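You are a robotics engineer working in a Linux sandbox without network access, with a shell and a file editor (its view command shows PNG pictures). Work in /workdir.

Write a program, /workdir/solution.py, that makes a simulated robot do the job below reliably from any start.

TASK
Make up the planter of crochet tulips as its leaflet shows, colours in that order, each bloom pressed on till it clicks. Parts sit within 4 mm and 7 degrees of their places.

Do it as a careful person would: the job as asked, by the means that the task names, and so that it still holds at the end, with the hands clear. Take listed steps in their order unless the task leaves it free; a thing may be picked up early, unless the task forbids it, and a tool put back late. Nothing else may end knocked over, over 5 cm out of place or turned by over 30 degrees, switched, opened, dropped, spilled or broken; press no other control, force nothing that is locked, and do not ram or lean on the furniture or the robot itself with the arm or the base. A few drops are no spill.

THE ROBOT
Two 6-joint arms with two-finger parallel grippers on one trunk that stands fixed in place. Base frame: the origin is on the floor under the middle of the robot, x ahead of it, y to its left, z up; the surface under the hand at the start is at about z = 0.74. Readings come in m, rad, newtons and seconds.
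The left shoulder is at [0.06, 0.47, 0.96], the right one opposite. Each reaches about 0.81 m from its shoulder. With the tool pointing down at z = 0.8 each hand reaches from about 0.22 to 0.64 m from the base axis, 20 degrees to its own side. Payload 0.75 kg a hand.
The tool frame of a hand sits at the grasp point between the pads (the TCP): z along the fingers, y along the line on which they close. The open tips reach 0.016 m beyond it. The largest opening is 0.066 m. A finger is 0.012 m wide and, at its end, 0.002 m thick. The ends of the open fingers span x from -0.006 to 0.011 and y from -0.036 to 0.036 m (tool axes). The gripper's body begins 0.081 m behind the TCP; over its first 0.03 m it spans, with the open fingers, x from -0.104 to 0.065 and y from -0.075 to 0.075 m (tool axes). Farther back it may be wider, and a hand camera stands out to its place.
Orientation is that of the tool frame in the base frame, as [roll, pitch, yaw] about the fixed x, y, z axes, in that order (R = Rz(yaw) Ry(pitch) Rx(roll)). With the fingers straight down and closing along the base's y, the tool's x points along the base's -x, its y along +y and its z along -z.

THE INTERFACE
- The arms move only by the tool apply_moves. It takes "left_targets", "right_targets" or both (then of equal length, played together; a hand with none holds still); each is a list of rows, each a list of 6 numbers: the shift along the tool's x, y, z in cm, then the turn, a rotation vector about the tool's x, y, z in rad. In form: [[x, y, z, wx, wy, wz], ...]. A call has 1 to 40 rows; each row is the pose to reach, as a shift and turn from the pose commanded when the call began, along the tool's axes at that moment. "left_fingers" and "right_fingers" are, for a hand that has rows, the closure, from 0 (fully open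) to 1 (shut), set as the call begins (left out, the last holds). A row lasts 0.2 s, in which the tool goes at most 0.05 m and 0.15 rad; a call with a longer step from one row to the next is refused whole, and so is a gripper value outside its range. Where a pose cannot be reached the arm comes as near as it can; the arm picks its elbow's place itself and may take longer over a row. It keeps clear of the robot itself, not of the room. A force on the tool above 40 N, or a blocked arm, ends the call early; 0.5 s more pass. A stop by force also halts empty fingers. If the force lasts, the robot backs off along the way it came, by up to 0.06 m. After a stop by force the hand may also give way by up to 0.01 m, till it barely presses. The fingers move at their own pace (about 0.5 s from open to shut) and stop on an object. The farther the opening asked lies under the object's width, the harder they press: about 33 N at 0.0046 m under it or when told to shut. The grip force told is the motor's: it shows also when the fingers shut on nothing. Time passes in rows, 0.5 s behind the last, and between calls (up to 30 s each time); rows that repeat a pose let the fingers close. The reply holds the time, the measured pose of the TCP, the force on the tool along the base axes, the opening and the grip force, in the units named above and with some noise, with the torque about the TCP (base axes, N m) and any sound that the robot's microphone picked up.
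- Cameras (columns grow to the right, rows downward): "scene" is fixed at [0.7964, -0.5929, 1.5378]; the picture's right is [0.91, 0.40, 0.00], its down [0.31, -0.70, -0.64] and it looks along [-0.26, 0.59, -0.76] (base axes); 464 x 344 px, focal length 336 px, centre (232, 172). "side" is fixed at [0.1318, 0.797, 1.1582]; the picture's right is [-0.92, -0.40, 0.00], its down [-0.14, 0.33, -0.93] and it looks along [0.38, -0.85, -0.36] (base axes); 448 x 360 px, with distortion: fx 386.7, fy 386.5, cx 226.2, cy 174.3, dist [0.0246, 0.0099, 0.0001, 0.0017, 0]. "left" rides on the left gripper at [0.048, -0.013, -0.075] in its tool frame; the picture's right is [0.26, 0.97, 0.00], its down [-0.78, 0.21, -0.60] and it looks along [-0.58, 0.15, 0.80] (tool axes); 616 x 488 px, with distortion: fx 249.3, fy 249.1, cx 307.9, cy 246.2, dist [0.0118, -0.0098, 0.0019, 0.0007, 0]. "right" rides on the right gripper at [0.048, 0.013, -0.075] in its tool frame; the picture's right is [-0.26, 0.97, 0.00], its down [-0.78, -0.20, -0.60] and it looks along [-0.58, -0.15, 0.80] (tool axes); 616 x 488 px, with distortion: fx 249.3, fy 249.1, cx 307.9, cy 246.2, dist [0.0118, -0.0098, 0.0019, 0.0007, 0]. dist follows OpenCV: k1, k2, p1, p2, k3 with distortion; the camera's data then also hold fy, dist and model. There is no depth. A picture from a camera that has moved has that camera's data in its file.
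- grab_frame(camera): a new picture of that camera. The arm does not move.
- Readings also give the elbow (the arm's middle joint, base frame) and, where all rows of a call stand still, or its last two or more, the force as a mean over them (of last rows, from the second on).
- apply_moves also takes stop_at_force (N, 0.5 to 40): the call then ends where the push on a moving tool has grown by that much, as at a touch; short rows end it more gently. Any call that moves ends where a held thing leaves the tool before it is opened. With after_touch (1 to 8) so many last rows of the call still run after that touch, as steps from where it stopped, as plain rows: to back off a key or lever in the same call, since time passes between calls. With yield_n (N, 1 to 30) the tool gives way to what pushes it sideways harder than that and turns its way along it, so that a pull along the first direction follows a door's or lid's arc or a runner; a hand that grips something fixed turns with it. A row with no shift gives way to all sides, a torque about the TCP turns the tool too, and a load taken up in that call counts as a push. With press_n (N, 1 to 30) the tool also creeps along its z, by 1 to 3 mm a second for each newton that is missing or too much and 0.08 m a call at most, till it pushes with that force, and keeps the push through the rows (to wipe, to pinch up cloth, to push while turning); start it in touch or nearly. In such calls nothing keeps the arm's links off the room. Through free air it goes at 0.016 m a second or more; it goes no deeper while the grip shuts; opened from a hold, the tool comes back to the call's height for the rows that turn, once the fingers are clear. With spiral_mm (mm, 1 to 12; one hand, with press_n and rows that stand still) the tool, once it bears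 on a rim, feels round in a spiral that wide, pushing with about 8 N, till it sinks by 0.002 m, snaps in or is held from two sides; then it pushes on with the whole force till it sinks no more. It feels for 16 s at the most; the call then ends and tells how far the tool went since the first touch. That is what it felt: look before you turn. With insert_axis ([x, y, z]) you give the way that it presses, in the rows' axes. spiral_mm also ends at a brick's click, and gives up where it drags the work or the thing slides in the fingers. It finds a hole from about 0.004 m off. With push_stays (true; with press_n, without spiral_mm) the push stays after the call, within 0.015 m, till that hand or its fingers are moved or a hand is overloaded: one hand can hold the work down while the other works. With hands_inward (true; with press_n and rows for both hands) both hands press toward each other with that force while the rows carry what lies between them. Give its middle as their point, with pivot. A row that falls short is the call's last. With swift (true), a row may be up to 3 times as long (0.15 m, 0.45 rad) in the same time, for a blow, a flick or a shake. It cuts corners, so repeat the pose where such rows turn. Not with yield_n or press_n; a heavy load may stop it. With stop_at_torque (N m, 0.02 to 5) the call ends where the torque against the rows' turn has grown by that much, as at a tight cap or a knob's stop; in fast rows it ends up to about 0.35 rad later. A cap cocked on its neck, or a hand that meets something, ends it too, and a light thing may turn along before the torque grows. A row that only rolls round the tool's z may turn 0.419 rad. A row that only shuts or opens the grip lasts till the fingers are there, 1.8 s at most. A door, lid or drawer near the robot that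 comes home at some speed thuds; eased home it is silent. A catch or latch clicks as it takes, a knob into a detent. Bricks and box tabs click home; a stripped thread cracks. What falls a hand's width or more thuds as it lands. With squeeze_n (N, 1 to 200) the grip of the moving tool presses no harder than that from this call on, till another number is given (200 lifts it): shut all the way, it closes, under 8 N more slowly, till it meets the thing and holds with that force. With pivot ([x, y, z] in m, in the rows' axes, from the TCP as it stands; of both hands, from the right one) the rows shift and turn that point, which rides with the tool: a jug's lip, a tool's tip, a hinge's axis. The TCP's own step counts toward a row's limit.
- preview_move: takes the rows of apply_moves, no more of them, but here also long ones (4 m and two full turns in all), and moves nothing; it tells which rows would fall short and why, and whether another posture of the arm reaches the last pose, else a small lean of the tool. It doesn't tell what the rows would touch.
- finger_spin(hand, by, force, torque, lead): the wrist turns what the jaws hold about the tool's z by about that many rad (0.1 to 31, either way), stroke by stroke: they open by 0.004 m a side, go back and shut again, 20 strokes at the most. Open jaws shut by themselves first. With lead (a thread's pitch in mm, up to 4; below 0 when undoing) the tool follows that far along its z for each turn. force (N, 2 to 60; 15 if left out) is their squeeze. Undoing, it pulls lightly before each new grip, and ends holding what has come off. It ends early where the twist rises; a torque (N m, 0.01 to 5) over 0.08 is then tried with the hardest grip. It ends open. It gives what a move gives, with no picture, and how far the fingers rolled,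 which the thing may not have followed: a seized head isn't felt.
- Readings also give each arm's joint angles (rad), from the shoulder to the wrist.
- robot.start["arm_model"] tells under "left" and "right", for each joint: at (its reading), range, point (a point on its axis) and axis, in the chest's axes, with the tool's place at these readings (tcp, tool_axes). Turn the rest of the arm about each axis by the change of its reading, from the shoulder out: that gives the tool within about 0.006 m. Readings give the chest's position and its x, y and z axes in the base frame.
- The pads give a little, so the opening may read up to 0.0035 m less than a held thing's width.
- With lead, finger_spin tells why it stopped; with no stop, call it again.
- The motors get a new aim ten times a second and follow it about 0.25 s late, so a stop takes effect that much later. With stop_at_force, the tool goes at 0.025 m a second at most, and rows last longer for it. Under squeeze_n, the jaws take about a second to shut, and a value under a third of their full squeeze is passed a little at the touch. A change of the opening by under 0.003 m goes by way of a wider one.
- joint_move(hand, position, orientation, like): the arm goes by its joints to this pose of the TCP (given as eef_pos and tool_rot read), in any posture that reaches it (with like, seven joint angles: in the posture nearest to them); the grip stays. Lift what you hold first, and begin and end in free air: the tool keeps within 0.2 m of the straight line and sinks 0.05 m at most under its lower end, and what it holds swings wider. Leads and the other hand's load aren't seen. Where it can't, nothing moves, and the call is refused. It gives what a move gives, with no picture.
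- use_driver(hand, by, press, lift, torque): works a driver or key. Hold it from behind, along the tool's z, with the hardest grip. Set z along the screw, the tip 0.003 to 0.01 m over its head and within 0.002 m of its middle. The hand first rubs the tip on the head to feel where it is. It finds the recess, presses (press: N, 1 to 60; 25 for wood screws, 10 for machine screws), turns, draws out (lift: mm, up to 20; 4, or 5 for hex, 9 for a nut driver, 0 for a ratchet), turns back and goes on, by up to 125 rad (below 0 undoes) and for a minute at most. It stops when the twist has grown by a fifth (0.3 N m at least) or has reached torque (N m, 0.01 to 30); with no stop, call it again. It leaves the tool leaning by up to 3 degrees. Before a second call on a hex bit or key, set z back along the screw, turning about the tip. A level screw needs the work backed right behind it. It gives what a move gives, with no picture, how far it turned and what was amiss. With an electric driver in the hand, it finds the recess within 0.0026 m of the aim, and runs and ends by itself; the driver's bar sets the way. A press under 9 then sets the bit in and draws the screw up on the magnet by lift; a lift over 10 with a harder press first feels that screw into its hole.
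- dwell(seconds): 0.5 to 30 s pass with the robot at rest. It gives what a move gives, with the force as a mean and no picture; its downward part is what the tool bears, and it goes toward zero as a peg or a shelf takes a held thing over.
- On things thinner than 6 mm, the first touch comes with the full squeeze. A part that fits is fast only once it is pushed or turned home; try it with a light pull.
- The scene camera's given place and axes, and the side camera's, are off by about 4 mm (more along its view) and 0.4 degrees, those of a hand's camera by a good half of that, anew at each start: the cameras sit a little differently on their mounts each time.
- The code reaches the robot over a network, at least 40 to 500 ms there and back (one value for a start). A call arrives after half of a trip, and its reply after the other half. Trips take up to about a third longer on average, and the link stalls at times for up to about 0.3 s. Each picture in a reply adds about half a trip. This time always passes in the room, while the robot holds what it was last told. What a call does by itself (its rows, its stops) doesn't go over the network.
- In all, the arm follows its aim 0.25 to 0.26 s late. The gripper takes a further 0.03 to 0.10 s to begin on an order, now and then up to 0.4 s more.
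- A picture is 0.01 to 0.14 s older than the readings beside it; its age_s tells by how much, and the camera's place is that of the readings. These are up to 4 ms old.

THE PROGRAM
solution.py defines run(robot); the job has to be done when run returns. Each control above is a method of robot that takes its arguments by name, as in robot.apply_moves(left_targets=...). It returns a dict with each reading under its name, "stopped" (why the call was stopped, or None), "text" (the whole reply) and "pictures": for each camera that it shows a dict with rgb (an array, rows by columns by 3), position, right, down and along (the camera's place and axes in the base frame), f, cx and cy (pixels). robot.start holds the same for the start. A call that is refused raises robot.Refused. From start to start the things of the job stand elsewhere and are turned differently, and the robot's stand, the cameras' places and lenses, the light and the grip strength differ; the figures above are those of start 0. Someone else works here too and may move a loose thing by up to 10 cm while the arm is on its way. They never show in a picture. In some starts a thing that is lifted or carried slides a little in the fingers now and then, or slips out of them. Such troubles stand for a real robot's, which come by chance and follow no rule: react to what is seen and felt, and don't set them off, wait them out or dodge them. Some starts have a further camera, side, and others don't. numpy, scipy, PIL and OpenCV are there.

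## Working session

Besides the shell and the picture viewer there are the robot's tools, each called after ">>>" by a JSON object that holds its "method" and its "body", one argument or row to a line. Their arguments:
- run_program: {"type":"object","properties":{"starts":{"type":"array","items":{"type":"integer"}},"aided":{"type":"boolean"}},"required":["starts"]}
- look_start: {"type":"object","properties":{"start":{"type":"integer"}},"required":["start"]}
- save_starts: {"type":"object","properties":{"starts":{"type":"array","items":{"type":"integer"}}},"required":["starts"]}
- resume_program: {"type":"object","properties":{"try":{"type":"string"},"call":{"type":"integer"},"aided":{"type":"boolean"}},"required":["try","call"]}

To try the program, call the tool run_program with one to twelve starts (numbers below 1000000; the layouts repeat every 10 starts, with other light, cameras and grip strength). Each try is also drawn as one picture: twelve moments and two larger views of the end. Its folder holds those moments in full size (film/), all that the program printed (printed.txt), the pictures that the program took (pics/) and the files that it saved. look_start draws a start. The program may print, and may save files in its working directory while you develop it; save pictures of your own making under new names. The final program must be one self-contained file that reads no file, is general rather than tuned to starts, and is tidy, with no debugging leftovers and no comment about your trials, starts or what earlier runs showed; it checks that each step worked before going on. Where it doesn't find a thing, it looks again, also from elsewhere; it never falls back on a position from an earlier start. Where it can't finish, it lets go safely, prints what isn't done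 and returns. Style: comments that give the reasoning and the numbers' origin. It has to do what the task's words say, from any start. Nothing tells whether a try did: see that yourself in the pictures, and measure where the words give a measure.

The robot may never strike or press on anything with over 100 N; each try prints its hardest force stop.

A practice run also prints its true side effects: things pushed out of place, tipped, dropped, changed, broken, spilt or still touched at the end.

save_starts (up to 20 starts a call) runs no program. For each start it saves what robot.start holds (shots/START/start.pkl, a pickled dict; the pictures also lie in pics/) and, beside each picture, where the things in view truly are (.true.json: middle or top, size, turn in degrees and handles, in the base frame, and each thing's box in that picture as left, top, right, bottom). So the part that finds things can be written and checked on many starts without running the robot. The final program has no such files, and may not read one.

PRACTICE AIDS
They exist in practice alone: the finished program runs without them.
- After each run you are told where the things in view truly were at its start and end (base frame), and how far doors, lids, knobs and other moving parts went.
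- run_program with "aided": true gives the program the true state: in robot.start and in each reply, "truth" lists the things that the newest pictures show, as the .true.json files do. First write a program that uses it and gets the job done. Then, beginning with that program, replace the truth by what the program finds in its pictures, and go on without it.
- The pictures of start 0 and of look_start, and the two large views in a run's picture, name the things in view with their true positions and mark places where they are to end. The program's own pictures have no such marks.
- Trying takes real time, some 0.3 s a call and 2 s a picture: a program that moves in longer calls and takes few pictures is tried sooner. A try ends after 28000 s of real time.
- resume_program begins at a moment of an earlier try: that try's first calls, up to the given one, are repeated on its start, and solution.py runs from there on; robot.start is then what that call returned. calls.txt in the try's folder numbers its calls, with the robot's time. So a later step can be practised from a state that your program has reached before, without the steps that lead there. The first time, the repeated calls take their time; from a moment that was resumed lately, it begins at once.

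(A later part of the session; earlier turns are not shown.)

```bash
cd /workdir && cat src/30_arm.py
```

```text
# ----------------------------------------------------------------------------
# Moving a soft, sticky arm precisely
# ----------------------------------------------------------------------------

class Trouble(Exception):
    """A step that did not work; the caller may look again and retry."""


class Hopeless(Exception):
    """The job can't be finished."""


FULL_OPENING = 66 * MM

# A joint rests below its aim by SAG for each N m of weight on it, and friction
# holds it back by STICK plus STICK_BY_LOAD for each N m. It yields by GIVE for
# each N m of a push. All are in rad, measured as aim minus reading.
SAG = np.array([0, 3.0, 2.9, 16, 12, 0]) * 1e-3
STICK = np.array([4.0, 3.5, 3.0, 2, 2, 4]) * 1e-3
STICK_BY_LOAD = np.array([0, 1.3, 1.2, 0, 0, 0]) * 1e-3
GIVE = np.array([3.0, 4.0, 3.7, 16, 11, 40]) * 1e-3


class Arm:
    """One arm, steered through the aims of its joints so as to allow for their lag."""

    def __init__(self, link, side):
        self.link, self.side = link, side
        self.chain = Chain(link.robot.start, side)
        self.update(link.robot.start)
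        self.trim = np.zeros((2, 6))  # learnt lag beyond the model, going down and going up
        self.lose_aim()
        # Parked, the hand hangs in front of its shoulder, 0.3 m above the table.
        self.parked = self.chain.solve(Pose(self.chain.shoulder + [0.24, 0, 0.09], leaning(0, 0.1)))
        self.held = None  # the part in the fingers
        self.grip = None  # its pose in the tool frame
        self.hold = None  # how it was taken
        self.misses = 0  # and how often it has missed its place since

    def update(self, reply):
        self.q = self.chain.read(reply, self.side)
        self.opening = reply[self.side + "_gripper_width"]

    @property
    def tool(self):
        return self.chain.tool(self.q)

    @property
    def other(self):
        return next(arm for arm in self.link.arms.values() if arm is not self)

    @property
    def load(self):
        """Points of the held part in the tool frame, or None."""
        skin = self.held and self.held.kind.shape.skin
        return self.held and self.grip.place(skin[::1 + len(skin) // 600])

    def learn_camera(self, views):
        """Find the fingers in this camera's pictures; they are its grey card."""
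        brightest = np.max([view.rgb.max(2) for view in views], axis=0)
        always_dark = (brightest < 0.45 * np.percentile(brightest, 75)).astype(np.uint8)
        core = cv2.erode(always_dark, np.ones((9, 9))) > 0
        self.grey = np.mean([view.rgb[core].mean(0) for view in views], axis=0)
        self.finger_pixels = cv2.dilate(always_dark, np.ones((13, 13))) > 0

    def aims(self, q, way=0):
        """The aims that bring the joints to q, going up (way 1), down (-1) or resting (0)."""
        load = self.chain.weight_torque(q)
        trim = (self.trim[0] * (1 - way) + self.trim[1] * (1 + way)) / 2
        return q - SAG * load + way * (STICK + STICK_BY_LOAD * np.abs(load)) + trim

    def lose_aim(self):
        """Rows count from the commanded pose, which after a stop can only be guessed."""
        self.aim, self.aim_known = self.aims(self.q), False

    def regain_aim(self):
        """joint_move takes an absolute pose, so it makes the commanded pose known again."""
        aim = self.aims(self.q)
        pose = self.chain.nominal(aim)
        try:
            reply = self.link.call("joint_move", hand=self.side, position=pose.p.tolist(),
                                   orientation=Rotation.from_matrix(pose.R).as_euler("xyz").tolist(),
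                                   like=np.insert(aim * self.chain.sign, 2, 0.0).tolist())
        except self.link.robot.Refused:
            return
        self.aim, self.aim_known = aim, not reply["stopped"]

    def _rows(self, poses, **options):
        """Command poses of the faultless arm's tool, 40 at the most."""
        rows = self.chain.nominal(self.aim).inverse() @ poses
        reply = self.link.call("apply_moves", **options, **{
            self.side + "_targets": np.c_[rows.p * 100, rotvec_of(rows.R).round(9)].tolist()})
        self.aim = self.chain.solve_nominal(poses[-1])
        if reply["stopped"]:
            self.lose_aim()
        self.check_grip()
        if reply["stopped"]:
            raise Trouble(f"the {self.side} arm was stopped: {reply['stopped']}")

    def check_grip(self):
        if self.held and self.opening < self.hold.width / 2:
            part = self.release()
            part.lost = True
            raise Trouble(f"the {part.kind.name} slipped out of the fingers")

    def release(self):
        """Note that the held part is held no longer."""
        part, self.held = self.held, None
        part.pose = self.tool @ self.grip
        return part

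    def send(self, aims):
        lead_in = int(np.abs(aims[0] - self.aim).max() / 0.03)
        aims = np.vstack([np.linspace(self.aim, aims[0], lead_in + 2)[1:-1], aims])
        for first in range(0, len(aims), 40):
            self._rows(self.chain.nominal(aims[first:first + 40]))

    def _paced(self, path, stride):
        """The path cut into rows within their limits, with a gentle start and end."""
        pose = self.chain.nominal(path)
        effort = np.max([length(np.diff(pose.p, axis=0)) / stride,
                         length(rotvec_of(pose.R[1:] @ transposed(pose.R[:-1]))) / 0.11,
                         np.abs(np.diff(path, axis=0)).max(1) / 0.15], axis=0)
        done = np.r_[0, np.cumsum(effort + 1e-9)]
        rows = np.arange(np.ceil(done[-1]) + 1) + 0.5
        share = np.cumsum(np.minimum(1, np.minimum(rows, rows[::-1])))
        marks = np.r_[0, share / share[-1]] * done[-1]
        return np.stack([np.interp(marks, done, joint) for joint in path.T], axis=1)

    def follow(self, path, stride=0.03, relax=True, learn=True):
        """Go through these postures, by stride a row.

        A joint that is held by friction slowly creeps on to its aim, so at the
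        end the aims are relaxed to the middle of the friction band.
        """
        path = self._paced(np.vstack([self.q, path]), stride)
        way = np.clip(np.diff(path, axis=0) / 0.05e-3, -1, 1)
        aims = self.aims(path[1:], way)
        self.send(np.vstack([aims, aims[-1], aims[-1]] + [self.aims(path[-1])] * relax))
        miss = path[-1] - self.q
        if np.abs(miss).max() > 0.08:  # far more than friction and load explain
            self.lose_aim()
            raise Trouble(f"the {self.side} arm did not arrive")
        if learn:
            lesson = np.clip(miss, -0.01, 0.01) * (np.abs(way[-1]) == 1)
            self.trim += lesson * (0.3 + 0.15 * np.outer([-1, 1], way[-1]))
            self.trim = np.clip(self.trim, -0.03, 0.03)

    def straight(self, goal, stride=0.01, **options):
        path = self.chain.solve(self.tool.toward(goal, np.linspace(0, 1, 16)[1:]))
        if not self.chain.possible(path).all() or np.abs(np.diff(path, axis=0)).max() > 0.5:
            raise Trouble(f"the {self.side} arm can't go straight there")
        self.follow(path, stride, **options)

    def slide(self, shift, stride=0.003):
        """Shift the aim without any turn, which would add a jitter of some mrad."""
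        rows = int(np.clip(np.ceil(length(shift) / stride), 2, 39))
        share = np.r_[np.arange(1, rows + 1), rows] / rows
        self._rows(self.chain.nominal(self.aim).shifted(share[:, None] * shift))

    def _speeds(self, point):
        """How a point that rides with the tool moves with each joint."""
        J = self.chain.jacobian(self.q + self.chain.errors[OFFSETS])
        return J[:3] - cross_matrix(self.tool.R @ point) @ J[3:]

    def settle(self, goal, point, tolerance, tries=5):
        """Nudge the arm till a point that rides with the tool is at goal.

        Each joint is taken as a hinge with play: it stays put till its aim has
        left the friction band. The band is taken narrow so as to fall short.
        """
        for _ in range(tries):
            wanted, shift = goal - self.tool.place(point), np.zeros(3)
            if length(wanted) < tolerance:
                break
            low = np.minimum(self.aims(self.q, -0.8), self.aim)
            high = np.maximum(self.aims(self.q, 0.8), self.aim)
            by_shift, speeds = np.linalg.inv(self.chain.jacobian(self.aim))[:, :3], self._speeds(point)
            for _ in range(60):
                aim = self.aim + by_shift @ shift
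                shift += 0.6 * (wanted - speeds @ (aim - np.clip(aim, low, high)))
            self.slide(shift)
        return length(goal - self.tool.place(point))

    def come_down_to(self, pose, point, tolerance):
        """Arrive at pose from above with this point of the tool on its plumb line.

        Each arrival scatters by about 1 mm, but the readings show by how much,
        and from there a short way straight down drifts by only a third of that.
        So the hand bobs up and comes down again till an arrival is good.
        """
        bias = np.zeros(3)
        for attempt in range(14):
            bob = pose.shifted(bias + np.outer([8, 4, 0], UP) * MM)
            self.follow(self.chain.solve(bob), stride=0.004, relax=False, learn=attempt % 4 == 0)
            miss = pose.place(point) - self.tool.place(point)
            if length(miss[:2]) < tolerance * (1 + attempt / 10) and abs(miss[2]) < 1.5 * MM:
                return
            bias += 0.5 * miss * (attempt % 4 > 0)

    def lower(self, point, bottom, force, step, done=lambda: False):
        """Take a point of the tool straight down to bottom, pushing with force at the most.

        Aiming deeper would make a blocked tool skid sideways, as the joints give
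        unequally. So the way that is owed is turned into a force, and each joint
        is given its own share of that force.
        """
        start, lag = self.tool, self.aim - self.aims(self.q)
        top = start.place(point)
        wanted, drift = top[2], np.zeros(3)
        while not done():
            at, speeds = self.tool.place(point), self._speeds(point)
            owed = max(at[2] - wanted, 0)
            push = owed / (speeds[2] ** 2 @ GIVE)
            if push > force or at[2] < bottom[2] - 2 * MM:
                break
            advance = np.clip(at[2] - bottom[2], 3 * MM, step)
            wanted -= advance
            drift[:2] += 0.5 * np.clip(bottom - at, -2 * MM, 2 * MM)[:2]
            drift = np.clip(drift, -4 * MM, 4 * MM)
            q = self.chain.solve(start.shifted(drift + UP * (wanted + owed - top[2])))
            aim = self.aims(q) + lag - GIVE * speeds[2] * push
            self.send(np.array([(self.aim + aim) / 2, aim, aim]))
        self.send(np.array([self.aims(self.q)] * 2))

    def fingers(self, opening, squeeze=200):
        closure = float(np.clip(1 - opening / FULL_OPENING, 0, 1))
        self._rows(self.chain.nominal(self.aim[None]), squeeze_n=squeeze, **{self.side + "_fingers": closure})

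    def look(self):
        picture = self.link.call("grab_frame", camera=self.side)["pictures"][self.side]
        for arm in (self, self.other):
            arm.check_grip()
        return View(picture, self, self.other)

    def looking(self, eye, at, lift=20 * DEG):
        """Tool poses from which the camera at eye sees at, lift off the fingers' direction.

        The open fingers hide the sides of the picture from about 22 degrees on.
        """
        gaze = unit(at - eye)
        R = leaning(np.arctan2(gaze[..., 1], gaze[..., 0]), np.arccos(-gaze[..., 2]) - lift)
        return Pose(eye - apply(R, self.chain.mount().p), R)


class Link:
    """The robot's two arms, kept up to date by every reply."""

    def __init__(self, robot):
        self.robot = robot
        self.snaps = 0  # how many clicks the microphone has heard
        self.arms = {side: Arm(self, side) for side in ("left", "right")}

    def call(self, name, **arguments):
        reply = getattr(self.robot, name)(**arguments)
        self.snaps += sum("snap" in line or "click" in line
                          for line in reply["text"].splitlines() if line.startswith("heard"))
        for arm in self.arms.values():
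            if arm.side + "_eef_pos" in reply:
                arm.update(reply)
        return reply
```

```bash
cd /workdir && cat src/42_kinds.py src/50_planning.py
```

```text
# ----------------------------------------------------------------------------
# The kinds of parts: how they may lie, be held and be fitted
# ----------------------------------------------------------------------------

PINCH = np.array([2, 0, 7]) * MM  # the middle of the fingers' pads, in the tool frame
FINGERTIP = np.array([-1, 0, 14.7]) * MM  # and a spot near their corner, for a stem that lies on the table
UPRIGHT = standing(0, 0, z=0)


@dataclass
class Hold:
    tool: Pose  # in the part's frame
    width: float  # what the opening reads
    dislike: float = 0.0
    fits: bool = True  # false if it serves only to move the part about on the table

    @property
    def tilt(self):
        return round(np.arccos(-self.tool.R[2, 2]) / DEG)

    def opening(self, spare):
        return min(self.width + spare, FULL_OPENING)


def pinch(point_mm, width_mm, tilt, heading=0, bank=0, spot=PINCH, **options):
    """The hold of a part's point at a spot of the fingers, with the tool leaning so (degrees) and banked about the part's x."""
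    R = about(0, bank * DEG) @ leaning(heading * DEG, tilt * DEG)
    return Hold(Pose(np.multiply(point_mm, MM) - R @ spot, R), width_mm * MM, **options)


def lying(shape, middle_mm, down=(1, 0, 0)):
    """The pose in which a shape lies on the face that is met going down from its centre of mass."""
    faces = ConvexHull(shape.corners).equations
    closing = np.maximum(faces[:, :3] @ down, 1e-9)
    face = faces[np.argmin(-(faces @ [0, 0, middle_mm * MM, 1]) / closing)]
    return Pose(-face[3] * UP, swing(face[:3], -UP))


@dataclass(eq=False)
class Kind:
    name: str
    shape: Solid
    turns: int  # in how many turns about its z it looks the same (24 stands for round)
    rests: list  # its poses on the table, the usual one first
    holds: list = ()
    fallen_holds: list = ()  # further ones for a part that has fallen over
    seat: float = 0.0  # height of its foot over the origin of what takes it
    depth: float = 0.0  # how far it slides from the first touch to the seat
    drop: float = 0.0  # the last of that way, which it falls by itself
    gap: float = 14 * MM  # it is measured so far above its opening: clear of it, yet close to it in the pictures
    force: float = 0.0  # the push (N) that seats it
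    clicks: bool = False
    tips: np.ndarray = field(default_factory=lambda: np.zeros((1, 3)))  # the points that must hit the opening
    aim: float = 0.5 * MM  # and how well: a third of their play
    lift: float = 30 * MM  # how far it is lifted straight up when it is picked
    approach: tuple = (50 * MM, 10 * MM)  # the open hand comes from so far above and behind
    resting_cost: float = 2.5  # a rest on the table is worth avoiding as much as a strained posture

    @property
    def round(self):
        return self.turns > 2

    def turned(self, pose):
        """All poses in which the part looks as it does in pose; for a lying one, the first has y level."""
        up = pose.R[..., 2, :]
        first = np.arctan2(up[..., 1], up[..., 0]) * self.round * (np.abs(up[..., 2]) < 0.9)
        angles = first[..., None] + 2 * np.pi * np.arange(self.turns) / self.turns
        return Pose(pose.p[..., None, :], pose.R[..., None, :, :]) @ standing(0, 0, angles, 0)

    def like(self, pose, model):
        """The pose that looks like pose and is nearest to model."""
        if self.round:
            return Pose(pose.p, swing(model.R[:, 2], pose.R[:, 2]) @ model.R)
        poses = self.turned(pose)
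        return poses[np.argmax(poses.R[:, :, 0] @ model.R[:, 0])]


# Seats and depths: the planter's floor is 8 mm thick and its rim 46 mm high; the
# pad's holes are 36.5 mm deep; a stem is 135 mm long, the last 12 mm being its pin.
# The pad is let go before the fingers meet the rim; a high pinch gets it out again. The
# fingers must lean by 40 degrees or more to keep the hand off a stem that rises above them.
# A part that has fallen over is taken with any tilt; below 0, the camera is on the other side.
FALLEN_TILTS = (75, 90, -90, -105, -120, -135)
PLANTER_KIND = Kind("planter", PLANTER, 2, [UPRIGHT],
                    [pinch((along, wall, 38), 7.8, tilt, heading, dislike=(along / 45) ** 2)
                     for along in range(-100, 101, 20) for wall in (-34.6, 34.6)
                     for tilt in (15, 30, 40) for heading in (0, 180)], lift=0)
RACK_KIND = Kind("rack", RACK, 2, [UPRIGHT])
PAD_KIND = Kind("pad", PAD, 2, [UPRIGHT],
                [pinch((along, 0, height), 57.8, tilt, dislike=(along / 30) ** 2 + (height - 42) / 8)
                 for along in range(20, -81, -20) for height, tilt in ((42, 10), (42, 25), (42, 36), (49, 45), (50.5, 25))],
                seat=8 * MM, depth=38 * MM, drop=11 * MM, gap=60 * MM,  # nearer, it would hide the planter
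                force=6, tips=np.array([(-140, 0, 0), (140, 0, 0)]) * MM, aim=0.9 * MM)
STEM_KIND = Kind("stem", STEM, 24, [UPRIGHT.shifted(6 * MM * UP), lying(STEM, 60)],
                 [pinch((0, 0, height), 5.6, tilt, dislike=(height - 54) / 40 + max(tilt - 45, 0) / 25)
                  for height in (54, 70) for tilt in (38, 45, 53, 62)],
                 [pinch((0, 0, 68), 5.6, tilt, spot=FINGERTIP, fits=0 < tilt < 75) for tilt in (45, 55, 65) + FALLEN_TILTS],
                 seat=16 * MM, depth=36.5 * MM, force=5, lift=45 * MM, approach=(10 * MM, 45 * MM), resting_cost=12)
# A leaf pair's sleeve can be pinched only with the blades between the jaws. One that
# faces the wrong way for that is first moved by a blade, which slopes by 22 degrees.
LEAVES_KIND = Kind("leaf pair", LEAVES, 2, [UPRIGHT, lying(LEAVES, 24)],
                   [pinch((0, 0, 17), 17.5, tilt, 90) for tilt in (10, 25, 36, 40, 45, 52)]
                   + [pinch((0, 0, 17), 17.5, tilt, 90 + askew, dislike=1) for tilt in (45, 52) for askew in (-12, 12)]
                   + [pinch((near, 17.5, 46), 2.5, tilt, heading, -22, dislike=0.5, fits=False)
                      for tilt in (45, 55, 65, 72) for heading, near in ((0, -2.5), (180, 2.5))],
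                   [pinch((near * np.sign(tilt), 17.5, 46), 2.5, tilt, heading, -22, dislike=0.5, fits=False)
                    for tilt in FALLEN_TILTS[1:] for heading, near in ((0, -2.5), (180, 2.5))],
                   seat=36.5 * MM, depth=98.5 * MM, force=4, aim=0.8 * MM, approach=(50 * MM, 25 * MM))
TOADSTOOL_KIND = Kind("toadstool", TOADSTOOL, 24, [UPRIGHT, lying(TOADSTOOL, 40), lying(TOADSTOOL, 40, UP)],
                      [pinch((0, 0, 44), 32.5, tilt, dislike=abs(tilt - 45) / 100)
                       for tilt in (10, 25, 35, 45, 55, 65)],
                      [pinch((0, 0, 44), 32.5, tilt, dislike=0.3, fits=False) for tilt in FALLEN_TILTS + (-150,)],
                      seat=32.5 * MM, depth=20 * MM, force=5, resting_cost=5)
BLOOM_KINDS = {colour: Kind(colour + " bloom", shape, 24, [UPRIGHT, lying(shape, 20), lying(shape, 20, UP)],
                            [pinch((0, 0, 24), 33, tilt, dislike=abs(tilt - 35) / 100)
                             for tilt in (10, 25, 35, 45, 52)]
                            + [pinch((0, 0, 28), 33, tilt, heading, dislike=0.3) for tilt in (56, 62) for heading in (0, 7.5)],
                            [pinch((0, 0, 22), 33, tilt, dislike=0.3, fits=False) for tilt in FALLEN_TILTS]
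                            + [pinch((0, 0, 20), 39.5, 0, bank=bank, dislike=1, fits=False) for bank in (-90, 90)],  # end to end
                            seat=123 * MM, depth=12 * MM, force=14, clicks=True, aim=0.7 * MM)
               for colour, shape in BLOOMS.items()}


def leftward(pose):
    """The planter or the pad turned end for end if need be, so that its first hole is on the robot's left."""
    return pose @ standing(0, 0, np.pi * (pose.R[..., 1, 0] < 0), 0)


@dataclass(eq=False)
class Part:
    kind: Kind
    pose: Pose = None  # where it was last seen
    lost: bool = True
    fitted: bool = False

    @property
    def skin(self):
        return self.pose.place(self.kind.shape.skin)

    def met(self, eye, rays, swell=0.0):
        """How far along each ray from eye the part is met (inf if it is missed)."""
        shape, eye, rays = self.kind.shape, self.pose.local(eye), rays @ self.pose.R
        met, to_middle = np.full(len(rays), np.inf), shape.middle - eye
        near = to_middle @ to_middle - (rays @ to_middle) ** 2 < (shape.radius + swell) ** 2
        if near.any():
            met[near] = shape.entries(eye, rays[near], swell).min(1)
        return met


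@dataclass(eq=False)
class Slot:
    """A place in the finished planter: on the part in the slot below, shifted by offset."""
    kind: Kind
    below: object = None
    offset: tuple = (0, 0, 0)
    part: Part = None
    tries: int = 0  # to put a part in
    corrections: int = 0  # of a part that was in
    clicked: bool = False
    done: bool = False  # its part has been seen to sit well

    @property
    def settled(self):
        """Whether it is done, or as good as three corrections could make it."""
        return self.done or self.part is not None and self.corrections >= 3

    def over(self, pose):
        return pose @ standing(*self.offset[:2], z=self.kind.seat + self.offset[2])

    @property
    def depth(self):
        return self.kind.depth - self.offset[2]

    @property
    def hover(self):
        return self.depth + self.kind.gap

    @property
    def pose(self):
        return self.over(self.below.part.pose)

    @property
    def plumb(self):
        """Its pose if no stem leans."""
        return self.over(self.below.pose) if self.below.kind is STEM_KIND else self.pose

    def planned(self, site):
        """Its pose with the planter at site."""
        return self.over(self.below.planned(site)) if self.below else site


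# ----------------------------------------------------------------------------
# Planning: room for the hand, routes, holds and places to watch from
# ----------------------------------------------------------------------------

LEAST_ROOM, GOOD_ROOM = 1.5 * MM, 12 * MM  # at a slow, measured pose
TRAVEL_ROOM = 20 * MM  # on the move, where the arm trails and cuts corners
TRAVEL_HEIGHT = 85 * MM  # over the tallest loose part, which someone may have moved
LINK_RADIUS = 40 * MM
BETWEEN_ARMS = 15 * MM  # extra, since the robot's own guard bends the moves before they touch


class NoWay(Trouble):
    """The arm has not moved, as it found no free way."""


def link_axes(arm, q):
    """Points along the upper arm and the forearm."""
    elbow, wrist = arm.chain.links(q)[:2]
    share = np.linspace(0, 1, 9)[:, None]
    return np.concatenate([elbow[..., None, :] + share * (end - elbow)[..., None, :]
                           for end in (arm.chain.shoulder, wrist)], axis=-2)


def hand_corners(opening):
    finger = FINGER.corners + [0, opening / 2, 0]
    return np.vstack([finger, finger * [1, -1, 1], HAND_BODY.corners])


def height(tools, opening, load=None):
    """The gap between hand and table in each pose; load holds points of a held part, in the tool frame."""
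    points = np.vstack([hand_corners(opening)] + [load] * (load is not None))
    return (tools.R[..., 2, :] @ points.T).min(-1) + tools.p[..., 2] - TABLE_Z


def tightness(room):
    """What speaks against a pose with so little room."""
    return np.where(room < LEAST_ROOM, np.inf, 3 * np.maximum(1 - room / GOOD_ROOM, 0) ** 2)


def arm_skin(arm, q, opening):
    """Points on the surface of an arm and its hand."""
    finger = FINGER.skin[::3] + [0, opening / 2, 0]
    hand = np.vstack([finger, finger * [1, -1, 1], HAND_BODY.skin[::12]])
    ball = LINK_RADIUS * unit([way for way in itertools.product((-1, 0, 1), repeat=3) if any(way)])
    return np.vstack([arm.chain.tool(q).place(hand), (link_axes(arm, q)[:, None] + ball).reshape(-1, 3)])


class Space:
    """The things that one arm has to keep clear of: the table, points on things and on the other arm."""

    def __init__(self, arm, things, other_arm=np.zeros((0, 3))):
        self.arm = arm
        self.tree = cKDTree(np.vstack([things, other_arm]))
        self.points = np.ascontiguousarray(self.tree.data.T, np.float32)
        self.extra = np.r_[np.zeros(len(things)), np.full(len(other_arm), BETWEEN_ARMS)]

    def room(self, q, opening, load=None, enough=TRAVEL_ROOM):
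        """The smallest gap to anything in each posture, up to enough."""
        tools, corners = self.arm.chain.tool(q), hand_corners(opening)
        room = np.minimum(height(tools, opening, load), self._gaps(link_axes(self.arm, q), LINK_RADIUS, enough))
        if load is not None:
            room = np.minimum(room, self._gaps(tools.place(load), 2 * MM, enough))
        low, high = corners.min(0) - enough - BETWEEN_ARMS, corners.max(0) + enough + BETWEEN_ARMS
        for k in np.flatnonzero(room > 0):
            x, y, z = np.float32(tools.R[k].T) @ self.points - np.float32(tools.p[k] @ tools.R[k])[:, None]
            y = np.abs(y)
            near = np.flatnonzero((x > low[0]) & (x < high[0]) & (y < high[1]) & (z > low[2]) & (z < high[2]))
            local = np.c_[x[near], y[near], z[near]]
            gaps = np.minimum(HAND_BODY.gap(local), FINGER.gap(local - [0, opening / 2, 0]))
            room[k] = (gaps - self.extra[near]).min(initial=room[k])
        return room

    def _gaps(self, centres, radius, enough):
        gaps, nearest = self.tree.query(centres, distance_upper_bound=enough + BETWEEN_ARMS + radius)
        return (gaps - radius - np.r_[self.extra, 0][nearest]).min(-1, initial=enough)

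    def route(self, start, goal, opening, load=None):
        """Postures from start to goal: the shortest free way over a few points between them.

        The ends may be tight and low; the room and the height asked for grow with the distance from them.
        """
        chain, ends = self.arm.chain, np.array([start, goal])
        tools, end_room = chain.tool(ends), self.room(ends, opening, load)
        end_height = height(tools, opening, load)
        vias = [chain.solve(tools.shifted(UP * up * MM - tools.R[..., 2] * back * MM))
                for up, back in ((0, 50), (0, 100), (50, 0), (50, 50), (100, 0), (60, 120), (170, 60))]
        random = np.random.default_rng(0)
        mixes = random.dirichlet([1] * 3, 30) @ np.vstack([vias[-1], self.arm.parked]) + random.normal(0, 0.15, (30, 6))
        nodes = np.vstack(vias + [self.arm.parked, mixes])
        nodes = np.vstack([ends, nodes[chain.possible(nodes)]])
        sweep = length((nodes[:, None] - nodes) * [0.5, 0.5, 0.4, 0.15, 0.2, 0.1])  # about what the hand moves
        cost, free = sweep + 0.03, set()

        def leg(i, j):
            return np.linspace(nodes[i], nodes[j], int(sweep[i, j] / (12 * MM)) + 3)

        def blocked(i, j):
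            q = leg(i, j)
            way = chain.tool(q).p[:, None] - tools.p
            need = np.minimum((end_room - 2 * MM + 0.25 * np.maximum(length(way) - 60 * MM, 0)).min(1), TRAVEL_ROOM)
            high = np.minimum((end_height - 10 * MM + 0.5 * length(way[..., :2])).min(1), TRAVEL_HEIGHT)
            return (height(chain.tool(q), opening, load) < high).any() or (self.room(q, opening, load) < need).any()

        while True:
            before = sparse.csgraph.dijkstra(cost, indices=0, return_predecessors=True)[1]
            if before[1] < 0:
                raise NoWay(f"there is no free way for the {self.arm.side} arm")
            way = [1]
            while way[0]:
                way.insert(0, before[way[0]])
            for i, j in zip(way, way[1:]):
                if (i, j) not in free and blocked(i, j):
                    cost[i, j] = cost[j, i] = np.inf
                    break
                free.add((i, j))
            else:
                return np.vstack([leg(i, j)[1:] for i, j in zip(way, way[1:])])


SETTING_RISE = 30 * MM  # a part is set down on the table from so high
WIDE, LOOSE = 16 * MM, 8 * MM  # the spare opening with which the hand comes to a part and leaves it
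WITHDRAWAL = (12 * MM, 40 * MM)  # an opened hand leaves by so much up and back


def backed_off(tools, away):
    """Tool poses shifted up and back by away, but not toward either jaw."""
    across = tools.R[..., 1]
    return tools.shifted((UP - across * across[..., 2:]) * away[0] - tools.R[..., 2] * away[1])


class Stop:
    """The ways in which an arm could take a part from some places, or leave it there.

    There is a way for each place, each turn in which the part looks the same and
    each hold. At first a way costs only the arm's strain and the nearness of the table;
    the room between other things, which is slow to work out, is added on demand.
    """

    def __init__(self, space, kind, places, holds, rise=None):
        """Without rise the part is taken; else it is brought down from so high above."""
        self.space, self.arm, self.holds, self.checked = space, space.arm, holds, set()
        self.rise, self.away, self.spare = (kind.lift, kind.approach, WIDE) if rise is None else (rise, WITHDRAWAL, LOOSE)
        self.places = kind.turned(places)
        chain, tools = self.arm.chain, self.places[:, :, None] @ stacked([hold.tool for hold in holds])
        near = length(tools.p - chain.hand * tools.R[..., 2] - chain.shoulder) < chain.upper + chain.fore
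        sensible = near & (tools.R[..., 2, 2] < -0.25) & (np.abs(tools.R[..., 2, 1]) < 0.45)  # from above, jaws fairly level
        q = self.postures(tools[sensible])
        # Where the wrist would spin on so short a way, it is nearly straight in between.
        smooth = np.abs(q - q[:, :1]).max((1, 2), initial=0) < 1.2
        strain = chain.strain(q)
        self.strain, self.cost = np.full((2,) + sensible.shape, np.inf)
        self.strain[sensible] = np.where(smooth, (strain[:, 0] + strain.max(1)) / 2, np.inf)
        self.cost[sensible] = self.strain[sensible] + tightness(height(tools[sensible], holds[0].width + self.spare))

    def postures(self, tools):
        """At the part, on the open hand's way (two) and on the part's way straight up (three)."""
        poses = [backed_off(tools, np.multiply(self.away, share)) for share in (0, 0.35, 1)]
        poses += [tools.shifted(UP * self.rise * share) for share in (0.15, 0.5, 1)]
        return self.arm.chain.solve(stacked(poses, tools.p.ndim - 1))

    def check(self, way):
        space, hold = self.space, self.holds[way[2]]
        q = self.postures(self.places[way[:2]] @ hold.tool)
        room = space.room(q[:3], hold.opening(self.spare), enough=GOOD_ROOM).min()
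        if room > LEAST_ROOM:
            room = min(room, space.room(q[3:], hold.width, enough=GOOD_ROOM).min())
        self.cost[way] = self.strain[way] + tightness(room)
        self.checked.add(way)

    def cheapest(self):
        while True:
            way = np.unravel_index(self.cost.argmin(), self.cost.shape)
            if way in self.checked or np.isinf(self.cost[way]):
                return self.cost[way]
            self.check(way)


@dataclass
class Move:
    """The first move of a plan: an arm takes a part at source and leaves it at target."""
    cost: float = np.inf  # of the whole plan
    arm: Arm = None
    hold: Hold = None
    source: Pose = None
    target: Pose = None
    last: bool = True


def first_move(starts, goals, goal_cost=0.0, puts=(), picks=(), stage_cost=0.0, direct=True):
    """The cheapest plan from starts to goals, with up to two rests on the table between.

    starts, goals, puts and picks have a Stop for each arm; a grip is
    an arm together with a hold. Room is checked only along the best plan so far.
    """
    def costs(stops):
        return np.concatenate([stop.cost.min(1) for stop in stops], axis=1)  # by place and grip

    def way(stops, place, grip):
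        side, hold = divmod(grip, len(starts[0].holds))
        return stops[side], (place, stops[side].cost[place, :, hold].argmin(), hold)

    dislike = np.array([hold.dislike for stop in starts for hold in stop.holds])
    while True:
        start, goal = costs(starts)[0] + dislike, costs(goals) + np.reshape(goal_cost, (-1, 1))
        onward, resting = [goal.min(0)], []
        if puts:
            put, pick = costs(puts), costs(picks) + dislike
            for _ in range(2):
                resting.append((pick + onward[-1]).min(1) + stage_cost)
                via = (put + resting[-1][:, None]).min(0)
                onward.append(np.minimum(onward[0], via))
            if not direct:
                onward[-1] = via
        grip = (start + onward[-1]).argmin()
        total, plan = start[grip] + onward[-1][grip], [way(starts, 0, grip)]
        if np.isinf(total):
            return Move()
        for left in reversed(range(len(resting))):
            if onward[left + 1][grip] != onward[0][grip]:
                place = (put[:, grip] + resting[left]).argmin()
                plan.append(way(puts, place, grip))
                grip = (pick[place] + onward[left]).argmin()
                plan.append(way(picks, place, grip))
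        plan.append(way(goals, goal[:, grip].argmin(), grip))
        unchecked = [(stop, index) for stop, index in plan[:1] + plan[:0:-1] if index not in stop.checked]
        if not unchecked:
            (start, source), (end, target) = plan[:2]
            return Move(total, start.arm, start.holds[source[2]], start.places[source[:2]], end.places[target[:2]],
                        len(plan) == 2)
        stop, index = unchecked[0]
        stop.check(index)


def lookouts(space, points, parts, eyes, nearest, steepness):
    """Postures from which an arm's camera sees these points, the best first.

    A good one is near, is not hidden by the parts or a hand, and looks across
    the lines of sight from the eyes that have looked already, and down by about steepness.
    """
    arm, middle = space.arm, points.mean(0)
    around, up, far, lift, pan = (grid.ravel() for grid in np.meshgrid(
        np.arange(0, 360, 15) * DEG, np.array([22, 33, 45, 60]) * DEG, nearest * 1.25 ** np.arange(5),
        np.array([2, 12, 22]) * DEG, np.array([-25, 0, 25]) * DEG))
    eye = middle + far[:, None] * (about(2, around) @ about(1, -up))[..., 0]
    tools = arm.looking(eye, eye + apply(about(2, pan), middle - eye), lift)
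    q = arm.chain.solve(tools)
    strain = arm.chain.strain(q)
    able = strain < 2.5
    eye, tools, q, strain, around, up, far = (column[able] for column in (eye, tools, q, strain, around, up, far))
    seen = np.zeros(len(q))
    for point in points:
        rays = unit(eye - point)
        met = [hand_entry(arm.other.tool, arm.other.opening, point, rays),
               hand_entry(UPRIGHT, FULL_OPENING, arm.chain.mount().p, -apply(transposed(tools.R), rays), 4 * MM, body=False)]
        met += [part.met(point, rays) for part in parts]
        # What stands close behind is in the way too if it is green, like most that is measured.
        behind = [part.met(point, -rays, 2 * MM) for part in parts if part.kind in (STEM_KIND, LEAVES_KIND)]
        x, y, z = np.abs(apply(transposed(tools.R @ arm.chain.mount().R), rays).T)
        met.append(np.where((x < 1.1 * z) & (y < 0.85 * z), np.inf, 0))  # the picture spans 1.23 by 0.98 each way
        seen += np.isinf(np.min(met, axis=0)) * (1 - 0.7 * np.isfinite(np.min(behind + [far * np.inf], axis=0)))
    worth = (seen / len(points)) ** 2 / far / (1 + strain / 2) / (1 + ((up - steepness) / (25 * DEG)) ** 2)
    for k, earlier in enumerate(eyes):
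        apart = around - np.arctan2(*(earlier - middle)[1::-1])
        worth *= 0.1 + (np.sin(apart) ** 2 if k == 0 else np.minimum(wrap(apart) ** 2, 0.3))
    for k in np.argsort(-worth):
        if worth[k] > 0 and space.room(q[k:k + 1], FULL_OPENING)[0] >= TRAVEL_ROOM:
            yield q[k]
```

```bash
cd /workdir && cat src/60_bench.py src/85_run.py
```

```text
# ----------------------------------------------------------------------------
# The bench: what is where, and looking and moving about on it
# ----------------------------------------------------------------------------

# Places of the left camera (x, y, z) and the spots on the table that it looks at
# (x, y); the right one mirrors them. They cover all that the arm can reach from
# several sides, and turn each joint enough to calibrate it.
SURVEY = np.array([(.25, .45, 1.10, .40, .45), (.45, .52, 1.12, .64, .47), (.42, .50, 1.05, .45, .10),
                   (.55, .40, 1.10, .50, .17), (.52, .33, 1.10, .70, .28), (.46, .16, 1.06, .76, .00),
                   (.38, .12, 1.12, .56, .02), (.28, .08, 1.10, .40, -.06), (.32, .14, 1.05, .70, .20),
                   (.35, .22, 1.08, .50, .42), (.30, .25, 1.12, .48, .24), (.22, .30, 1.10, .30, .14),
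                   (.24, .16, 1.10, .25, -.02), (.27, .42, 1.10, .26, .26), (.30, .42, 1.05, .62, .05)])

KIT = [PLANTER_KIND, PAD_KIND, RACK_KIND, *BLOOM_KINDS.values(), TOADSTOOL_KIND] + [LEAVES_KIND, STEM_KIND] * 5
SEEN_WELL = 0.4  # true parts have half of their outline or more confirmed, ghosts a quarter


class Bench:
    def __init__(self, robot):
        self.link = Link(robot)
        self.arms = list(self.link.arms.values())
        self.parts = [Part(kind) for kind in KIT]
        self.planter, self.pad, self.rack = self.parts[:3]
        self.clutter = Clutter()

    def placed(self, without=()):
        """The parts whose places are known, apart from those in a hand."""
        held = [arm.held for arm in self.arms]
        return [part for part in self.parts if not part.lost and part not in held and part not in without]

    def space(self, arm, without=(), other_postures=None, extra=()):
        """What an arm must avoid, with the other arm where it is or in the given postures."""
        other = arm.other
        postures = [other.q] if other_postures is None else other_postures
        moving = [arm_skin(other, q, other.opening) for q in postures]
        if other.held:
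            moving += [other.chain.tool(q).place(other.load) for q in postures]
        return Space(arm, np.vstack([self.clutter.skin, *extra] + [part.skin for part in self.placed(without)]),
                     np.vstack(moving))

    def go(self, arm, q, opening=None):
        """Take an arm to a posture by a free way, setting the fingers to opening where there is most room."""
        space = self.space(arm)
        if opening is not None and abs(opening - arm.opening) > 2 * MM:
            path = space.route(arm.q, q, min(arm.opening, opening))
            room = space.room(path, max(arm.opening, opening))
            roomy = np.argmax(room >= min(room.max(), TRAVEL_ROOM))
            if roomy:
                arm.follow(path[:roomy + 1])
            arm.fingers(opening)
        if np.abs(q - arm.q).max() > 0.02:
            arm.follow(space.route(arm.q, q, arm.opening, arm.load))

    def park(self, arm):
        self.go(arm, arm.parked)
        if not arm.aim_known:
            arm.regain_aim()

    def retreat(self, arm):
        """Park an arm from wherever it got stuck."""
        for away in ((0, 0), (10 * MM, 30 * MM), (40 * MM, 0), (40 * MM, 30 * MM)):
            try:
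                if any(away):
                    arm.straight(backed_off(arm.tool, away), stride=0.006, learn=False)
                return self.park(arm)
            except Trouble as trouble:
                print(f"While backing off: {trouble}.")

    def look(self, arm):
        """Take a picture, and note the loose parts that are no longer where they were."""
        view = arm.look()
        self.clutter.carve(view)
        for part in self.placed():
            if not part.fitted and length(part.pose.p - view.pose.p) < 0.45 and view.emptiness(part.skin) > 0.55:
                print(f"The {part.kind.name} has left its place.")
                part.lost = True
        return view

    def tour(self, shift=(0, 0, 0)):
        """Pictures of the whole table from above all things, with the cameras shifted so from their usual places."""
        views = []
        for arm in [arm for arm in self.arms if not arm.held]:
            mirror = np.array([1, np.sign(arm.chain.shoulder[1]), 1])
            self.park(arm.other)
            for row in SURVEY:
                pose = arm.looking((row[:3] + shift) * mirror, np.r_[row[3:], TABLE_Z + 0.02] * mirror, 14 * DEG)
                q = arm.chain.solve(pose)
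                if arm.chain.possible(q):
                    with contextlib.suppress(NoWay):
                        self.go(arm, q, FULL_OPENING)
                        views.append(arm.look())
            self.park(arm)
        return views

    def survey(self):
        """Calibrate the arms and find the kit. Returns the pictures."""
        for arm in self.arms:
            arm.follow(np.linspace(arm.q, arm.parked, 20), learn=False)
            arm.regain_aim()
        views = self.tour()
        for arm in self.arms:
            arm.learn_camera([view for view in views if view.arm is arm])
        calibrate(views, {arm.side: arm.chain for arm in self.arms})
        self.find_lost(Slices(views), standing_only=True)
        self.level(views)
        for view in views:
            self.clutter.carve(view)
        self.clutter.forget(self.placed())
        return views

    def level(self, views):
        """Calibration leaves the table a few mm off level: fit a plane through the parts' feet."""
        feet = np.array([part.pose.p - part.kind.rests[0].p for part in self.placed()])
        if len(feet) < 8:
            raise Hopeless("the kit is not on the table")
        middle = feet.mean(0)
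        slope = least_squares(lambda slope: (feet - middle) @ np.r_[slope[:2], 1] + slope[2], np.zeros(3),
                              loss="soft_l1", f_scale=1 * MM).x
        R = swing(unit(np.r_[slope[:2], 1]), UP)
        anchor = Pose(np.r_[middle[:2], TABLE_Z + slope[2]] - R @ middle, R)
        for arm in self.arms:
            arm.chain.anchor = anchor
        for thing in views + self.placed():
            thing.pose = anchor @ thing.pose
        for part in self.placed():
            guess = self.guess(part, 3)
            fit([guess], views, 3 * MM)
            part.pose = guess.pose

    def around(self, part):
        """The parts that may hide a part, and the green ones among them if it is green."""
        held = [arm.held for arm in self.arms if arm.held]
        for arm in self.arms:
            if arm.held:
                arm.held.pose = arm.tool @ arm.grip
        screens = [other for other in self.placed() + held if other is not part]
        return screens, [other for other in screens if {part.kind, other.kind} <= {STEM_KIND, LEAVES_KIND}]

    def guess(self, part, shift_mm):
        """A guess that a part is where it was last seen, resting as it did."""
        kind, pose = part.kind, part.pose
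        if part.fitted and part is not self.pad:
            # It rides on the axis of a hole, in which a stem leans by up to 2 degrees. Leaves turn at a touch.
            mouth = min(self.pad.pose.place(HOLES), key=lambda mouth: length(mouth[:2] - pose.p[:2]))
            return Guess(kind.shape, standing(*mouth[:2], yaw_of(pose), pose.p[2]),
                         spread((1.2, 1.2, shift_mm), (2, 2, 15 if kind is LEAVES_KIND else 1)),
                         Pose(mouth, np.eye(3)), *self.around(part))
        on_table = abs(pose.R[2, 2]) > 0.99 and abs(part.skin[:, 2].min() - TABLE_Z) < 4 * MM
        if on_table and pose.R[2, 2] > 0:
            pose = standing(*pose.p[:2], yaw_of(pose))
        lean = 0.3 if on_table else 2.5
        swivel = np.clip(shift_mm * MM / length(kind.shape.corners[:, :2]).max() / DEG, 0.5, 6)
        return Guess(EYELETS if part is self.pad and part.fitted else kind.shape, pose,
                     spread((shift_mm, shift_mm, 1), (lean, lean, swivel)), None, *self.around(part))

    def find_lost(self, slices, standing_only=False):
        lost = [part for part in self.parts if part.lost]
        for kind in dict.fromkeys(part.kind for part in lost):
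            wanted = [part for part in lost if part.kind is kind]
            rests = kind.rests[:1] if standing_only else kind.rests
            taken = [part for part in self.placed() if not (part.fitted and self.planter.lost)]
            for part, guess in zip(wanted, slices.find(kind, len(wanted), rests, taken)):
                self.update(part, guess.pose)

    def search(self):
        """Find the parts that are lost, with the cameras at other places each time."""
        for shift in ((0, 0, 0), (-0.04, 0.04, -0.03), (0.03, -0.03, 0.03)):
            if any(part.lost for part in self.parts):
                self.find_lost(Slices(self.tour(shift)))
        lost = [part.kind.name for part in self.parts if part.lost]
        if lost:
            raise Hopeless(f"these can't be found: {', '.join(lost)}")

    def update(self, part, pose):
        """Note where a part is. All that is fitted rides with the planter and the pad."""
        if part is self.planter and part.pose or part is self.pad and part.fitted:
            shift = part.kind.like(pose, part.pose) @ part.pose.inverse()
            for rider in self.parts:
                if rider.fitted or rider is self.planter:
                    rider.pose = shift @ rider.pose
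        else:
            part.pose = part.kind.like(pose, part.pose) if part.fitted else pose
        part.lost = False

    def watch(self, arm, points, eyes, nearest, without=(), other_postures=None, steepness=30 * DEG):
        """Take an arm to the best place from which it sees these points, and look."""
        space = self.space(arm, other_postures=other_postures)
        for q in itertools.islice(lookouts(space, points, self.placed(without), eyes, nearest, steepness), 6):
            try:
                self.go(arm, q, FULL_OPENING)
            except NoWay:
                continue
            return self.look(arm)
        raise Trouble(f"the {arm.side} arm has no place to watch from")


# ----------------------------------------------------------------------------
# The job
# ----------------------------------------------------------------------------

MOST_MOVES, MOST_TROUBLES = 100, 30  # the job takes 17 moves, and some more for parts that rest on the way


class Job(Planner):
    def carry_out(self, move, part, slot=None):
        if not move.arm:
            raise Trouble(f"there is no way to move the {part.kind.name}")
        if move.arm.held is not part:
            self.take(part, move)
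        if move.last:
            self.fit_in(move.arm, slot, move.target)
        else:
            self.set_down(move.arm, move.target)

    def prepare(self):
        """Make one move toward having the planter at its site and room around it. Returns whether one was needed."""
        in_the_way = self.in_the_way()
        if in_the_way:
            move, part = self.plan_aside(in_the_way)
            if move.arm or self.path and any(swept(part, self.path) for part in in_the_way):
                self.carry_out(move, part)
                return True
        if self.path and misfit(PLANTER_KIND, self.planter.pose, self.path[-1]) < 5:
            self.path = None
        if self.path:
            self.drag(*self.plan_drag())
        return bool(self.path)

    def fill(self, step):
        """Make one move toward filling a step's slots."""
        kinds = dict.fromkeys(slot.kind for slot in step if not slot.part)
        for slot in [slot for kind in kinds for slot in self.open_slots(kind)]:
            move, part = self.plan(self.loose(slot.kind), slot)
            if move.arm:
                return self.carry_out(move, part, slot)
        # Other parts stand too close to these.
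        wanted = np.array([part.pose.p for kind in kinds for part in self.loose(kind)])
        gaps = {part: level_gaps(part.skin, wanted, 0.15).min() for part in self.movable() if part.kind not in kinds}
        for neighbour in sorted(gaps, key=gaps.get):
            move = self.plan_aside([neighbour])[0] if gaps[neighbour] < 0.15 else Move()
            if move.arm:
                return self.carry_out(move, neighbour)
        raise Trouble(f"there is no way to fit the {part.kind.name}")

    def go_on_with(self, arm, step):
        """Move the part that a hand still holds after a trouble. One that keeps missing is set down and taken anew."""
        part = arm.held
        aside = self.plan_aside([part])[0]
        for slot in self.open_slots(part.kind):
            if slot in step and not self.path and (arm.misses < 4 or not aside.arm):
                move = self.plan([part], slot)[0]
                if move.arm:
                    return self.carry_out(move, part, slot)
        self.carry_out(aside, part)

    def advance(self):
        """Make the next move. Returns whether anything was left to do."""
        step = next((step for step in self.steps if not all(slot.settled for slot in step)), [])
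        holder = next((arm for arm in self.arms if arm.held), None)
        askew = next((slot for slot in step if slot.part and not slot.settled), None)
        if holder:
            self.go_on_with(holder, step)
        elif askew:
            askew.corrections += 1
            self.adjust(askew, self.plan_adjusting(askew.part))
        elif step and (self.pad.fitted or not self.prepare()):
            self.fill(step)
        return bool(step)

    def inspect(self):
        """Look the planter over, a pair of holes at a time. Returns whether all still sits well."""
        views = []
        for hole in HOLES.reshape(3, 2, 3).mean(1):
            points = self.pad.pose.place(hole + np.outer([20, 60, 110], UP) * MM)
            arm, eyes = min(self.arms, key=lambda arm: length(arm.chain.shoulder - points[0])), []
            self.park(arm.other)
            for _ in range(2):
                views.append(self.watch(arm, points, eyes, 0.2, self.parts))
                eyes.append(views[-1].pose.p)
        for slot in self.slots:
            self.check(slot, views)
        return all(slot.settled for slot in self.slots)

    def begin(self):
        """Calibrate, find the kit and read the leaflet."""
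        colours = read_leaflet(self.survey()) or read_leaflet(self.tour((0.04, 0, -0.02)))
        if not colours:
            raise Hopeless("the leaflet can't be read")
        print("The leaflet shows, from the left:", ", ".join(colours))
        self.lay_out(colours)

    def work(self):
        troubles = 0
        for _ in range(MOST_MOVES):
            try:
                self.decided &= not self.planter.lost
                if self.planter.lost or not any(arm.held for arm in self.arms):
                    self.search()
                if not self.decided and not self.pad.fitted:
                    self.choose_site()
                if not self.advance() and self.inspect():
                    return
            except Trouble as trouble:
                print(f"Trouble: {trouble}.")
                troubles += 1
                if troubles > MOST_TROUBLES:
                    break
                for arm in sorted(self.arms, key=lambda arm: arm.held is not None):
                    self.retreat(arm)
        raise Hopeless("too much went wrong")

    def finish(self):
        """Leave the hands empty and clear of everything."""
        for arm in self.arms:
            if arm.held:
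                with contextlib.suppress(Trouble):
                    self.carry_out(*self.plan_aside([arm.held]))
            self.retreat(arm)


def run(robot):
    job = Job(robot)
    try:
        job.begin()
        job.work()
    except (Hopeless, Trouble) as reason:
        print(f"Giving up: {reason}.")
    job.finish()
    undone = [slot.kind.name for slot in job.slots if not slot.done] if job.slots else ["all parts"]
    print("Not fitted as they should be: " + ", ".join(undone) if undone else "The planter is made up.")
```

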